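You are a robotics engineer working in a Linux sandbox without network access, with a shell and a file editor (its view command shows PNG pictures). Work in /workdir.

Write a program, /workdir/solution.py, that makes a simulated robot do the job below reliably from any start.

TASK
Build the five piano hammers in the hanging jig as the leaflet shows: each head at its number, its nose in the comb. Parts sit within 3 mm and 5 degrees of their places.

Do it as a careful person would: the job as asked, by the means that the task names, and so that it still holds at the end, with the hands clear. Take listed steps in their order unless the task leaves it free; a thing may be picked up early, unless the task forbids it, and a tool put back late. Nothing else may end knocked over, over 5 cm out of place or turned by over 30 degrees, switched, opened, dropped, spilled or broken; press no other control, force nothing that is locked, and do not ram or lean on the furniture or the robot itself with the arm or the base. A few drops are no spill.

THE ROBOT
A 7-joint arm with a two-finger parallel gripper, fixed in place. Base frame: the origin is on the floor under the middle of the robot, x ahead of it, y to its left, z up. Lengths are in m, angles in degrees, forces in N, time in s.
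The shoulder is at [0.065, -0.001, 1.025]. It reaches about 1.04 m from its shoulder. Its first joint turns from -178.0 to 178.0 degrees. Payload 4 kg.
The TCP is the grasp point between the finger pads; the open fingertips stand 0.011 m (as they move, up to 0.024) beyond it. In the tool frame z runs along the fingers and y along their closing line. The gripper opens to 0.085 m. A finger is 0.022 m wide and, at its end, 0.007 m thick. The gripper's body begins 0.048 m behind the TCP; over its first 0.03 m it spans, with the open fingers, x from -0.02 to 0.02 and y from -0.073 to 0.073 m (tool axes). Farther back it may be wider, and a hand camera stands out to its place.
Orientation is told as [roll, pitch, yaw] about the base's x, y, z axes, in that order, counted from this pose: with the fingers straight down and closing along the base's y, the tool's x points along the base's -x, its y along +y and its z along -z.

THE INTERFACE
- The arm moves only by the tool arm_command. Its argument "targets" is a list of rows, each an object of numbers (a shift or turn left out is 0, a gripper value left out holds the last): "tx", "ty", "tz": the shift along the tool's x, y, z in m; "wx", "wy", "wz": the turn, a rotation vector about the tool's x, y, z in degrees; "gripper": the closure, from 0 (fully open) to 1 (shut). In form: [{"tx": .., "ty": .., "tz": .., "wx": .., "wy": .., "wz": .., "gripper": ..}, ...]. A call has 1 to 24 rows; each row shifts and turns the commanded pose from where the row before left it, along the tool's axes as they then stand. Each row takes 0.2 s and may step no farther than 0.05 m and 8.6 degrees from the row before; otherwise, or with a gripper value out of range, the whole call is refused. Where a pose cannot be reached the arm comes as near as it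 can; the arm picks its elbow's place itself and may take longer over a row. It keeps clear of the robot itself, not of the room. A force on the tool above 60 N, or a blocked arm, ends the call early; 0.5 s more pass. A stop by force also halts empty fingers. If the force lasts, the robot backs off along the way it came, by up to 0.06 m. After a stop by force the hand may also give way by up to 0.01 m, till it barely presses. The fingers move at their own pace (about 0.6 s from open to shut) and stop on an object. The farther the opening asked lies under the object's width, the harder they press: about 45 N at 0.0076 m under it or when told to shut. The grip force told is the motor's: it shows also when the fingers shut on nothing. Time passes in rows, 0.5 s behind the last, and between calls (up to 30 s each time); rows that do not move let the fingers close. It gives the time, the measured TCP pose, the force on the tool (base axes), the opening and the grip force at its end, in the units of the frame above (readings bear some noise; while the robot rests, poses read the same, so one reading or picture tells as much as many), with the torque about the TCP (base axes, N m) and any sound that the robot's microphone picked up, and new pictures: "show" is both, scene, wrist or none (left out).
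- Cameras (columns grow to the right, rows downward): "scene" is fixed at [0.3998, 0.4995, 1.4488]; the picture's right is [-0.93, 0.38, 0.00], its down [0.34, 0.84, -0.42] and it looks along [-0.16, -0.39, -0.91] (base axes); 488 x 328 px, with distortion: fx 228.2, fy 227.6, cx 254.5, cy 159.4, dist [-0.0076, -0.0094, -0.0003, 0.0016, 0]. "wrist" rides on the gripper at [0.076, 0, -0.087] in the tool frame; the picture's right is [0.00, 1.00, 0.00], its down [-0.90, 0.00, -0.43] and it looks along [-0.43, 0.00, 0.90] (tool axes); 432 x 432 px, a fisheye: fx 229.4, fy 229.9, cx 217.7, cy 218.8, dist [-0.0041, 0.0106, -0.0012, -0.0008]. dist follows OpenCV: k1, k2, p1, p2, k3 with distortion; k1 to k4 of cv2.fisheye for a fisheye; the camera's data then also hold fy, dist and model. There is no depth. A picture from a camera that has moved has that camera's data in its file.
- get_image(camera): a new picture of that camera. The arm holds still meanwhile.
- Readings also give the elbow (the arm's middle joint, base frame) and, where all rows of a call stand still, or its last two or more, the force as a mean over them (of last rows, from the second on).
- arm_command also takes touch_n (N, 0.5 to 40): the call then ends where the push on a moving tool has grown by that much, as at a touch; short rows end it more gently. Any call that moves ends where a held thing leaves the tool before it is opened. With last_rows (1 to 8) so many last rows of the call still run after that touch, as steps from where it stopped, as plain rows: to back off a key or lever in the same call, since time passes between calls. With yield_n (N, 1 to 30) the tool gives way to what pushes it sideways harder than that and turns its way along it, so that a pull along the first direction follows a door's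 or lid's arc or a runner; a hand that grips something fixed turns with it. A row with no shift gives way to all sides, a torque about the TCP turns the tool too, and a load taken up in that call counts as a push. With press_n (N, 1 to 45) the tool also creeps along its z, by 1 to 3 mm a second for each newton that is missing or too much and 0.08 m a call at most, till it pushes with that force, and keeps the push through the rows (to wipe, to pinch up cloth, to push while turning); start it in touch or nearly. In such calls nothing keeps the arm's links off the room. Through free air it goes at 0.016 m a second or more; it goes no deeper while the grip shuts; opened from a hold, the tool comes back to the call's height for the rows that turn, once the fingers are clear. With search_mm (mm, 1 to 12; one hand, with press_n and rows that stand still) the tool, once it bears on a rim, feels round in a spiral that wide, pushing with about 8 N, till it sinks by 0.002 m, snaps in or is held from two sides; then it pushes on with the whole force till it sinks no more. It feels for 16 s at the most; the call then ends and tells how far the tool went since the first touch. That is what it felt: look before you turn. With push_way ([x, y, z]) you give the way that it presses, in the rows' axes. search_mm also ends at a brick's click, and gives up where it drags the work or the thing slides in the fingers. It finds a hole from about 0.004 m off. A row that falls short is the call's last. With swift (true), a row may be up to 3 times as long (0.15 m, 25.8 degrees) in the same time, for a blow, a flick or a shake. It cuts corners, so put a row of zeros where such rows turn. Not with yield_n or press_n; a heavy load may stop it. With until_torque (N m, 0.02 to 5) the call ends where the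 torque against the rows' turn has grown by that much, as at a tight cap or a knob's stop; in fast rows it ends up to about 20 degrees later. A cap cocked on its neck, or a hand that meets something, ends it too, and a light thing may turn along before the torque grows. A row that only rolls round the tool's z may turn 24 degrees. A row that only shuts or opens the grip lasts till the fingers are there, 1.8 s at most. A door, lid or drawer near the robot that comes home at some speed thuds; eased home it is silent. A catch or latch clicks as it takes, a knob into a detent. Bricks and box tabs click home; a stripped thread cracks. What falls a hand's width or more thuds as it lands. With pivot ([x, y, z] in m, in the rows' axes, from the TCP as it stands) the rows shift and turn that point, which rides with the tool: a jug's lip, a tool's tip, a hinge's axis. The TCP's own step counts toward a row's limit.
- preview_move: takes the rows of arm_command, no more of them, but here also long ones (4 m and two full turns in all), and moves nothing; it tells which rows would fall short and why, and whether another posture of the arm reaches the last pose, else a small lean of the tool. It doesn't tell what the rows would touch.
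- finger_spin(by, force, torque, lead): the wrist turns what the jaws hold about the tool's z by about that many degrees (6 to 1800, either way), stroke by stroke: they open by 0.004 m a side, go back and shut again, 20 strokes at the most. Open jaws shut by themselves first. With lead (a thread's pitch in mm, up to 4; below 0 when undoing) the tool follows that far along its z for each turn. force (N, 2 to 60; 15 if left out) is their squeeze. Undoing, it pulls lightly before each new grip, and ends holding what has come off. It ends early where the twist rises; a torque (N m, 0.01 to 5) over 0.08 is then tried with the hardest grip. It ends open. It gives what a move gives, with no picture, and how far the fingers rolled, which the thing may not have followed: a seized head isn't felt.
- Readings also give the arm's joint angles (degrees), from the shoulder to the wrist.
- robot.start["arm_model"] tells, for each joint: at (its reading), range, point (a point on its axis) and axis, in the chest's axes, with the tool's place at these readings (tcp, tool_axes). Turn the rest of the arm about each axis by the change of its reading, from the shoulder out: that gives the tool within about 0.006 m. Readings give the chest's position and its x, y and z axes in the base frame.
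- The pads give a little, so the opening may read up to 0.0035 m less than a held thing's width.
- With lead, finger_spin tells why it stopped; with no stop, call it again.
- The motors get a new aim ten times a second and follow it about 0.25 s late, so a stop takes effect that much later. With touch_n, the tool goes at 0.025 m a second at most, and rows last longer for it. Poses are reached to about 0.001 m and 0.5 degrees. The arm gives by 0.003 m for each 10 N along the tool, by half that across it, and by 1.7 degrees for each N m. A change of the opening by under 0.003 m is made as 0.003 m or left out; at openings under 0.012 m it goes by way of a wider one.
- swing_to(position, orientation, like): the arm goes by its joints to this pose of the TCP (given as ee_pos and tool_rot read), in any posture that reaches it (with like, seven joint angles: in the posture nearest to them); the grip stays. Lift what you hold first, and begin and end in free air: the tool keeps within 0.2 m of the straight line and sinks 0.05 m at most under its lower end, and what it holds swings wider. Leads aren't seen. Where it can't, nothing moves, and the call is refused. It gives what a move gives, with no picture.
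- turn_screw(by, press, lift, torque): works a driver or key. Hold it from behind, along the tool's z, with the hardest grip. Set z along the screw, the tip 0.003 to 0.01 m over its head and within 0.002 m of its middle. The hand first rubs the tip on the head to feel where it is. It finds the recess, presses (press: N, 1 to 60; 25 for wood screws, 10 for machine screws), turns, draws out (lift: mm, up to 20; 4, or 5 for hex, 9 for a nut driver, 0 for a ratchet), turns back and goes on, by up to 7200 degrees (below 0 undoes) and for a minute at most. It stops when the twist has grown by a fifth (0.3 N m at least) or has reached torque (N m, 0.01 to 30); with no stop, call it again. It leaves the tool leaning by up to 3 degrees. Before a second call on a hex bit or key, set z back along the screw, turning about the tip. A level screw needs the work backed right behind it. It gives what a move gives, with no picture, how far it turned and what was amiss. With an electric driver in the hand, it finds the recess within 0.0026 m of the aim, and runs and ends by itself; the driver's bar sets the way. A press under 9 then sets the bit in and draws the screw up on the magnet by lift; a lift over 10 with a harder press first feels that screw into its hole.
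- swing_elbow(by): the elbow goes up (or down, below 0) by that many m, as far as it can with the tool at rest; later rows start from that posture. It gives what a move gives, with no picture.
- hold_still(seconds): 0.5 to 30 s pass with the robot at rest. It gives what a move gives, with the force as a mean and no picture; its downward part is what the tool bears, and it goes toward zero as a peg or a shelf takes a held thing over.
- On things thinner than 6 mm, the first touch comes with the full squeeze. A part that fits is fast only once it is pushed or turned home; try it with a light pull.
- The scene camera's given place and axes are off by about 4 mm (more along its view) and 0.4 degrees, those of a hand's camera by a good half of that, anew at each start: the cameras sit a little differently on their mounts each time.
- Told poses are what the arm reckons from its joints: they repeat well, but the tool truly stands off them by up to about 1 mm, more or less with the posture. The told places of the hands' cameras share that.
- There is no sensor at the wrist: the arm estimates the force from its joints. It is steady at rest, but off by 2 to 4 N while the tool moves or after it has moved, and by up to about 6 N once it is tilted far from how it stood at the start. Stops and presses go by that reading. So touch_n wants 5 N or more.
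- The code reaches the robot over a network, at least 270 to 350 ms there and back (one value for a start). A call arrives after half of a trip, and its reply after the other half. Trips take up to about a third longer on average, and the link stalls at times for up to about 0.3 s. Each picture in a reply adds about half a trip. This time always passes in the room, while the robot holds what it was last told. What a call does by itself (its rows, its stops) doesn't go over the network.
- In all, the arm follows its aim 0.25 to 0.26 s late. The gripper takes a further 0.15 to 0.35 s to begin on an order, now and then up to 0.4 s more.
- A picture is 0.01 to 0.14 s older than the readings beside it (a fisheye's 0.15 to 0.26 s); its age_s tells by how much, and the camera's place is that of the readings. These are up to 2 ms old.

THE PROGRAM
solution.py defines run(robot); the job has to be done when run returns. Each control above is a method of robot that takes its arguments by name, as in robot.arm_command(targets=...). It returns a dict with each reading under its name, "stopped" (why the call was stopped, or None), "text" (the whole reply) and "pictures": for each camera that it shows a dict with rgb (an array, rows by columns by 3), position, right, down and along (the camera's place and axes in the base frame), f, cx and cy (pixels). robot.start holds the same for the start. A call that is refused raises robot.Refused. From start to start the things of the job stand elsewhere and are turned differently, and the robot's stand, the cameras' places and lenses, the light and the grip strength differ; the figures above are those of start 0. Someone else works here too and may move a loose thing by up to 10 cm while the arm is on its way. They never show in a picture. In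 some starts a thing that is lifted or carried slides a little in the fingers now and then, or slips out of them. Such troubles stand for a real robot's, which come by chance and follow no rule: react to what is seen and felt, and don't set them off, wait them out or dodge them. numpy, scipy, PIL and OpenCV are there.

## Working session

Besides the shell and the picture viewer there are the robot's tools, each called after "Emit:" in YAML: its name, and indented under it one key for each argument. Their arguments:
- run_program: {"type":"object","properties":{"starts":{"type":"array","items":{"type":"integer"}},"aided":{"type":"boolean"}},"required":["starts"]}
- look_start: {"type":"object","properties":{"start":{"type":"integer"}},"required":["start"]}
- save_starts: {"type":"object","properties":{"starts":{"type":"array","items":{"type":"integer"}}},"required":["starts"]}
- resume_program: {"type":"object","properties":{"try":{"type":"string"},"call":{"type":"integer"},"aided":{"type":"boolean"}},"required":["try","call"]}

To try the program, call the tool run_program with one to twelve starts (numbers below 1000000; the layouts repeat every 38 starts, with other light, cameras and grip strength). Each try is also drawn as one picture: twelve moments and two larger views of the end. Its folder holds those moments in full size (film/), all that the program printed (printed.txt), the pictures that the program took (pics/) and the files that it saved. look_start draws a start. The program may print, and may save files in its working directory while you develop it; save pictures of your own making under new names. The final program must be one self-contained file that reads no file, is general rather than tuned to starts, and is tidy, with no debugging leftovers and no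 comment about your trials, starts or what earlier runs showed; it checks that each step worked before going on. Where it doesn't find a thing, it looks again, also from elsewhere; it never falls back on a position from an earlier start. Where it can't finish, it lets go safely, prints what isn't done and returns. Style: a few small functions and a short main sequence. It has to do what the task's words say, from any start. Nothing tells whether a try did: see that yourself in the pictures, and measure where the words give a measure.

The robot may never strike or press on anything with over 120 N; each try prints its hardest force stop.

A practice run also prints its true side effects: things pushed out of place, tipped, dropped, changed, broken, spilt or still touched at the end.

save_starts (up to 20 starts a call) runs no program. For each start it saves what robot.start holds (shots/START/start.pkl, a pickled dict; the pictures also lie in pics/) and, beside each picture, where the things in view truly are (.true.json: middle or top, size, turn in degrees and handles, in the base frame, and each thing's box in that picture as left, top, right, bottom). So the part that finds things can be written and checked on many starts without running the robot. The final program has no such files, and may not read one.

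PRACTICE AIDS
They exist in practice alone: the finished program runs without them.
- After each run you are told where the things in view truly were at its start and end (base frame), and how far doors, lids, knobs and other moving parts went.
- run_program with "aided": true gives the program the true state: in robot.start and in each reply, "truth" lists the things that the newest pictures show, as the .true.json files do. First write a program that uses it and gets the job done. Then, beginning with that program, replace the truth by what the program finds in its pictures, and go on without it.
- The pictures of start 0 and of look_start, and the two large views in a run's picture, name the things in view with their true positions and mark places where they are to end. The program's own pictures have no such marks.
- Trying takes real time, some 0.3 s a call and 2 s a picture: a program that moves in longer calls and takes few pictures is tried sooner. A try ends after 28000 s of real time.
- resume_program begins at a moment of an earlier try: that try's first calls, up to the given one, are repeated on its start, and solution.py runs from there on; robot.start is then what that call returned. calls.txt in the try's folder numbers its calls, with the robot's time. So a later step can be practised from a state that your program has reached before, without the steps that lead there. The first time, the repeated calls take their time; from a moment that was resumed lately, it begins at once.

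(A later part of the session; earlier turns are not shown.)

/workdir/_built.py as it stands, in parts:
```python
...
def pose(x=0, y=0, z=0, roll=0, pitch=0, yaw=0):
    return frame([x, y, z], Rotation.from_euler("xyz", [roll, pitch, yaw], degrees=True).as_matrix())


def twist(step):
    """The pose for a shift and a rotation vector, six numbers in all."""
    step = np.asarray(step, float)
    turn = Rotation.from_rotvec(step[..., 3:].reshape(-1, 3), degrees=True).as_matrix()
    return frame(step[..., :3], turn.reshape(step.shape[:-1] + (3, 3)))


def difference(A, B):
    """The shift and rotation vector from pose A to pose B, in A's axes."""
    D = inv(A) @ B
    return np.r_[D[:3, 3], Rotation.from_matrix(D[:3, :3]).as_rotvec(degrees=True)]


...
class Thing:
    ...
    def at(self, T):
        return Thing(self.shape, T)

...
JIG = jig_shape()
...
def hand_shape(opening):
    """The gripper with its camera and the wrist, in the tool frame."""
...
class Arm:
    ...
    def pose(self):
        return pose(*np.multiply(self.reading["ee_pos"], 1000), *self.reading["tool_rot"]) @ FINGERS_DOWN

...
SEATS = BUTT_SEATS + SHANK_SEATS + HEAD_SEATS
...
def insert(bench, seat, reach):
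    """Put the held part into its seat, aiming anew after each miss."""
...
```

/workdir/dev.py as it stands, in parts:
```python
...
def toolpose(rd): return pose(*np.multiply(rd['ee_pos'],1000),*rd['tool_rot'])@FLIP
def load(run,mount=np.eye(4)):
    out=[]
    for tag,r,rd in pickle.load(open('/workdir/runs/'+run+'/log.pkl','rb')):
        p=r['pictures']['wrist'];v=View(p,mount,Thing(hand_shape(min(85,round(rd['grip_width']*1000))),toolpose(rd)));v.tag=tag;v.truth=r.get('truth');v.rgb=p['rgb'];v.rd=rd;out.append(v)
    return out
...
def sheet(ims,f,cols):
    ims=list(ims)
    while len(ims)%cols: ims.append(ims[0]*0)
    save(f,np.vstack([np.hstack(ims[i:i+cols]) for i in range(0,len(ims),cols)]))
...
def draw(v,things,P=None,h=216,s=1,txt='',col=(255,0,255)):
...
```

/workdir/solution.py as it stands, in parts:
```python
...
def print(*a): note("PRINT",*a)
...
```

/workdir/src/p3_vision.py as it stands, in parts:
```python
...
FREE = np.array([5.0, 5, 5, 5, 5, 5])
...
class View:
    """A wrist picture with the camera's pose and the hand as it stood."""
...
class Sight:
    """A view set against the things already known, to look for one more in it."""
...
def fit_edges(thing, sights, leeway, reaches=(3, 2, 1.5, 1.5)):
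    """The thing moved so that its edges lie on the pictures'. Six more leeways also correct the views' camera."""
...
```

View /workdir/runs/012_start1/film.png

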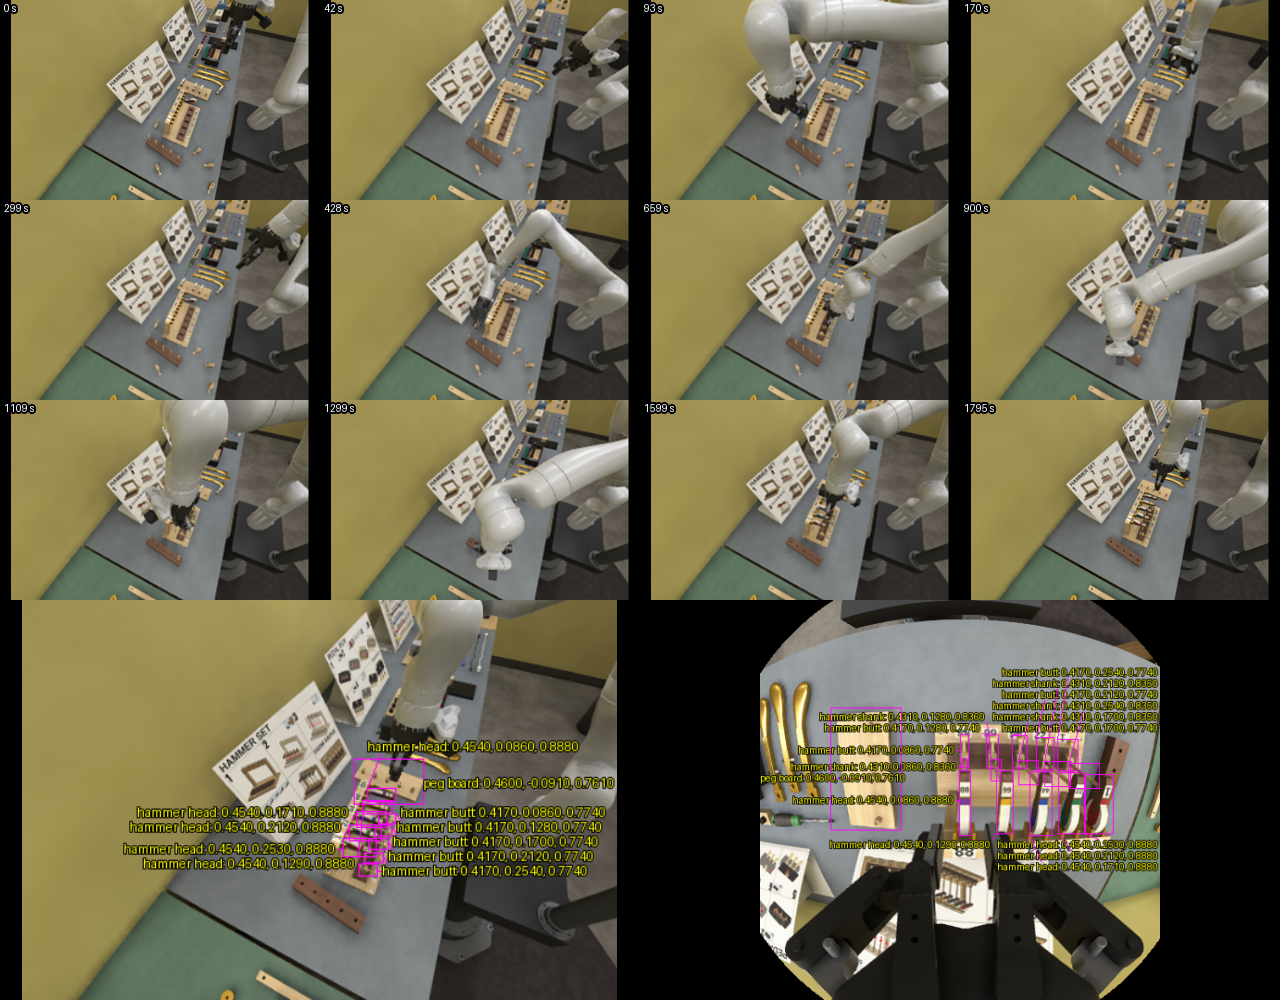

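```bash
cd /workdir && ls -l --time-style=full-iso runs/012_start1/ solution.py | awk '{print $7,$9}' | tr '\n' ' '; echo; awk -F'[][]' '$2>=640 && $2<=704 || $2>=761 && $2<=816' runs/012_start1/out.txt | grep -v "   fit " | cut -c1-110; grep -E "seated|short" runs/012_start1/out.txt | tail -20 | paste - -
```

```text
16:00:21.229547994 solution.py       16:49:23.104019807 calls.pkl 00:00:00.000000000 calls.txt 16:50:18.679042958 film 00:00:00.000000000 film.png 16:49:23.104019807 out.txt 16:49:20.807750305 pics 16:01:15.988143961 printed.txt 16:01:14.671561528 solution.py 
[645]   seated [ 0.02 -0.67  0.03 -0.08  0.05 -0.  ] 0.78
[645] fit shank 88 t 1272.3 cost 0.0 0.4 lean 0 0
[652]    unmoved? shank block 61 0.91 0.89
[659]   inspect [ 0.6 -2.   0.3  0.6 -0.2  0.4] low 6.5
[664]   moved [ 0.2  0.4 -0.9  0.  -0.1 -0.2]
[665]   gripped 0.0056 force [1.0, -0.8, -1.7]
[677]   load [-0.08 -0.15 -0.06  0.1   0.17 -0.  ] 0.69
[677]   jig [ 0.17  0.1   0.25  0.    0.   -0.05] 0.76
[677]   under [ 0.19 -0.37  0.24 -0.32 -0.23 -0.1 ] mouth [ 0.1  -0.25  0.24] 0.80
[681]   moved [-0.8  0.3  0.4  0.1 -0.   0.2]
[682]   load [-0.39  0.04 -0.18 -0.02  0.18 -0.  ] 0.64
[682]   jig [ 0.17  0.15  0.29  0.    0.   -0.06] 0.76
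[682]   under [ 0.21 -0.37  0.16 -0.29 -0.23 -0.07] mouth [ 0.13 -0.26  0.16] 0.78
[686]   moved [-1.   0.2  0.1  0.1 -0.2  0.2]
[687]    press 3 behind -0.1 [429.4  86.2] [2.2, 2.8, 0.3]
[688]    press 6 behind -0.3 [429.2  86.1] [2.1, 1.0, -1.2]
[689]    press 9 behind 0.0 [429.4  86.1] [0.0, 0.7, -1.7]
[690]    press 12 behind -0.3 [429.6  86.2] [0.7, 1.1, -1.1]
[691]    press 15 behind -0.2 [429.7  86.1] [-0.2, 2.0, -1.2]
[692]    press 18 behind 0.2 [429.7  86. ] [-0.2, 0.5, 0.8]
[693]    press 21 behind 2.8 [430.2  86.5] [-1.3, 0.7, 7.0]
[694]    press 24 behind 5.3 [430.9  85.9] [-0.5, 1.6, 11.2]
[695]   short -0.7
[704]   seated [-0.13  0.31  0.2   0.2  -0.08 -0.  ] 0.79
[704] fit head 1 t 1370.1 cost 4.6 5.4 lean 21 35
[761]   seated [ 2.95 -0.85  0.07  1.06  2.77  0.24] 0.82
[761] fit head 22 t 1470.3 cost 0.8 1.2 lean 5 5
[766]    unmoved? peg board 157 0.84 0.98
[766]    unmoved? head 66 156 0.80 0.36
[766]    unmoved? head 88 148 0.82 0.53
[766]    unmoved? head 22 100 0.88 0.34
[773]   inspect [ 0.6 -0.4  0.8 -1.9 -1.9 -0.5] low 0.8
[778]   moved [-0.1  0.7 -0.6 -0.   0.3  0.2]
[779]   gripped 0.0108 force [0.8, 0.1, -0.6]
[790]   load [-0.   -0.46  0.33 -0.03 -0.34  0.16] 0.71
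[790]   jig [ 0.24 -0.04 -0.18  0.   -0.    0.05] 0.77
[790]   under [-0.6  -0.64  0.57 -0.05  0.03 -0.05] mouth [-0.54 -0.54  0.57] 0.74
[794]   moved [ 0.6 -0.1  0.2 -0.3  0.2 -0.3]
[795]   load [-0.08 -0.14  0.23 -0.06 -0.03  0.16] 0.78
[795]   jig [ 0.22 -0.09 -0.2   0.   -0.    0.06] 0.77
[795]   under [-0.56 -0.59  0.58 -0.05 -0.02 -0.06] mouth [-0.59 -0.5   0.58] 0.75
[799]   moved [ 0.5  0.4  0.5  0.   0.  -0.1]
[800]    press 3 behind -0.3 [431.5 211.6] [2.3, 1.3, 0.5]
[801]    press 6 behind -0.4 [431.9 211.8] [-0.6, -0.3, -0.2]
[802]    press 9 behind -0.5 [431.7 211.8] [1.7, 1.1, -1.7]
[803]    press 12 behind -0.4 [431.7 211.8] [1.5, 2.6, -2.2]
[804]    press 15 behind 0.9 [431.6 211.6] [1.1, 1.7, 3.0]
[805]    press 18 behind 3.3 [432.7 212.4] [1.0, 1.6, 8.8]
[806]    press 21 behind 6.2 [433.2 213.1] [1.4, 1.4, 14.0]
[807]   short -0.8
[816]   seated [ 0.98 -0.49  0.7  -0.41  1.65  0.09] 0.81
[816] fit head 44 t 1555.8 cost 0.1 0.4 lean 3 0
[458]   short 0.1	[467]   seated [ 0.15  0.13 -0.54 -0.01  0.01  0.  ] 0.76
[518]   short -0.5	[527]   seated [-0.39 -0.8   0.39 -0.35  0.12 -0.  ] 0.77
[578]   short -1.5	[587]   seated [ 0.48 -0.6  -0.09 -0.2   0.09 -0.  ] 0.75
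[636]   short -0.7	[645]   seated [ 0.02 -0.67  0.03 -0.08  0.05 -0.  ] 0.78
[695]   short -0.7	[704]   seated [-0.13  0.31  0.2   0.2  -0.08 -0.  ] 0.79
[752]   short -0.7	[761]   seated [ 2.95 -0.85  0.07  1.06  2.77  0.24] 0.82
[807]   short -0.8	[816]   seated [ 0.98 -0.49  0.7  -0.41  1.65  0.09] 0.81
[854]   short 0.1	[863]   seated [ 2.44  0.04  0.83 -0.34  3.53  0.07] 0.95
[906]   short -0.6	[915]   seated [2.06 0.16 1.54 0.41 3.89 0.26] 0.93
[959]   short -0.4	[968]   seated [ 2.22 -0.25  1.3   0.08  3.63  0.25] 0.94
```

```bash
cd /workdir && for d in runs/010_*; do echo $(stat -c '%y' $d/solution.py | cut -c12-19) $(stat -c '%y' $d/log.pkl | cut -c12-19) $(tail -1 $d/calls.txt); done; grep -c . runs/012_start1/calls.txt; awk '{d=$2-p;p=$2;s[$4]+=d;n[$4]++}END{for(k in s)print k,n[k],s[k]}' runs/012_start1/calls.txt; ls runs/012_start1/pics/*.png | wc -l; python - <<'E'
import os,glob
f=sorted(glob.glob('/workdir/runs/012_start1/pics/*wrist.png'));T={int(l.split()[0]):float(l.split()[1]) for l in open('/workdir/runs/012_start1/calls.txt')}
t0=os.path.getmtime(f[0])
print([(os.path.basename(x)[:3],round(os.path.getmtime(x)-t0)) for x in f[::12]])
E
grep moved runs/012_start1/out.txt | grep -v unmoved | cut -d' ' -f4- | tr -d '[]' | awk '{x+=$2^2;y+=$3^2;z+=$4^2;n++}END{print sqrt(x/n),sqrt(y/n),sqrt(z/n),n}'
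```

```text
14:14:33 14:16:05 43 87.3 s arm_command
14:13:30 14:15:11 43 91.2 s arm_command
14:13:32 14:15:13 35 93.4 s arm_command
14:13:57 14:15:19 35 74.5 s arm_command
14:14:36 14:16:15 43 97.6 s arm_command
14:14:33 14:16:08 43 86.5 s arm_command
14:13:33 14:15:16 43 93.8 s arm_command
14:13:59 14:15:40 43 98.6 s arm_command
14:13:58 14:15:30 43 85.6 s arm_command
14:13:30 14:15:15 43 98.6 s arm_command
14:14:00 14:15:35 43 84.8 s arm_command
14:14:33 14:15:57 43 81.0 s arm_command
969
swing_to 144 555.3
arm_command 825 1239.9
200
[('000', 0), ('062', 0), ('102', 0), ('150', 0), ('206', 0), ('282', 0), ('340', 0), ('398', 0), ('465', 0), ('525', 0), ('590', 0), ('655', 0), ('728', 0), ('791', 0), ('853', 0), ('918', 0), ('973', 0)]
0.395531 0.411771 0.411771 45
```

```bash
cd /workdir && cat > rep.py <<'E'
from dev import *
def calls(run):
    out=[]
    with open('/workdir/runs/%s/calls.pkl'%run,'rb') as f:
        while True:
            try: out.append(pickle.load(f))
            except Exception: return out
def mount_of(run):
    import re
    l=[l for l in open('/workdir/runs/%s/out.txt'%run) if ' mount ' in l][0];n=[float(x) for x in re.findall(r'-?\d+\.?\d*',l)]
    return pose(*n[1:4],yaw=n[4]),twist(n[5:11])
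def views(run,a=0,b=10**9):
    J,m=mount_of(run);out=[]
    for k,(n,kw,r) in enumerate(calls(run)):
        if a<=k<=b and k and isinstance(r,dict) and r['pictures'].get('wrist'):
            p=r['pictures']['wrist'];v=View(p,m,Thing(hand_shape(min(85,round(r['grip_width']*1000))),toolpose(r)));v.rgb=p['rgb'];v.k=k;v.rd=r;out.append(v)
    return out
E
cat > /tmp/a.py <<'E'
import sys;sys.path.insert(0,'/workdir')
from rep import *
run='012_start1';J,m=mount_of(run);C=calls(run)
for k in range(795,808):
    n,kw,r=C[k];print(k,[{a:round(b*1000,1) for a,b in row.items() if a[0]=='t'} for row in kw['targets']][:1],r['ee_pos'])
V=views(run,870);j=Thing(JIG,J);Th=[Thing(s.shape,J@s.pose) for s in SEATS]
for i in range(4):
    W=[v for v in V];S=[Sight(v,[j]+Th[:14]) for v in W if v.hand.pose[1,3]>30 and (v.k>908)]
    jj=fit_edges(j,S,(1,1,.5,.01,.01,.3))
    h=fit_edges(Th[10+i].at(Th[10+i].pose@pose(2,pitch=3)),S,FREE,(3,2,1.5,1.5,1.5));s=fit_edges(Th[5+i],S,(2,2,.1,3,3,.01));b=fit_edges(Th[i],S,(2,2,1,3,3,3))
    print(len(S),*[difference(jj.pose@SEATS[k].pose,t.pose).round(1) for k,t in ((10+i,h),(5+i,s),(i,b))])
V=views(run,960);sheet([draw(v,[],J[:3,3]+(20,-42,140),108,3) for v in V[:2]],'a.png',2)
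E
export OMP_NUM_THREADS=1 OPENBLAS_NUM_THREADS=1; python /tmp/a.py
```

```text
795 [{}] [0.4316, 0.2119, 0.9222]
796 [{'tx': 0.6, 'ty': -0.0, 'tz': 0.6}] [0.4301, 0.2121, 0.9211]
797 [{'tx': -0.8, 'ty': -0.2, 'tz': -0.7}] [0.4318, 0.2116, 0.9225]
798 [{'tx': 0.7, 'ty': 0.3, 'tz': 0.9}] [0.4303, 0.2122, 0.9209]
799 [{'tx': -0.6, 'ty': -0.4, 'tz': -0.9}] [0.4315, 0.2115, 0.9222]
800 [{'tx': -0.3, 'ty': -0.0, 'tz': 3.0}] [0.4315, 0.2116, 0.9189]
801 [{'tx': -0.3, 'ty': -0.0, 'tz': 3.0}] [0.4319, 0.2118, 0.9158]
802 [{'tx': -0.3, 'ty': -0.0, 'tz': 3.0}] [0.4317, 0.2118, 0.9127]
803 [{'tx': -0.3, 'ty': -0.0, 'tz': 3.0}] [0.4317, 0.2118, 0.9098]
804 [{'tx': -0.3, 'ty': -0.0, 'tz': 3.0}] [0.4316, 0.2116, 0.9081]
805 [{'tx': -0.3, 'ty': -0.0, 'tz': 3.0}] [0.4327, 0.2124, 0.9075]
806 [{'tx': -0.3, 'ty': -0.0, 'tz': 3.0}] [0.4332, 0.2131, 0.9074]
807 [{'tx': 0.2, 'ty': 0.0, 'tz': -2.8}] [0.4322, 0.2116, 0.908]
10 [ 2.1 -1.6  1.5  1.7  5.1 -0.3] [-1.2 -1.9 -0.6 -1.3  2.3 -0. ] [ 1.2 -0.3  0.6 -0.2 -2.5 -1.7]
10 [ 2.  -1.1  1.5  0.7  5.9  0.1] [-0.8 -0.5 -0.6  0.4  1.4 -0. ] [ 0.4 -1.1  0.5 -0.5 -1.8 -1.5]
10 [ 1.9 -0.2  1.3  0.5  5.3  0.7] [ 0.6  0.6 -0.6  1.1  0.1 -0. ] [-0.5 -0.8 -0.  -0.5  1.  -0.1]
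10 [2.2 0.1 1.  0.6 4.8 0.5] [ 2.   0.2 -0.6  0.7 -1.6 -0. ] [-0.5 -0.6 -0.5  0.   1.  -0.4]
```

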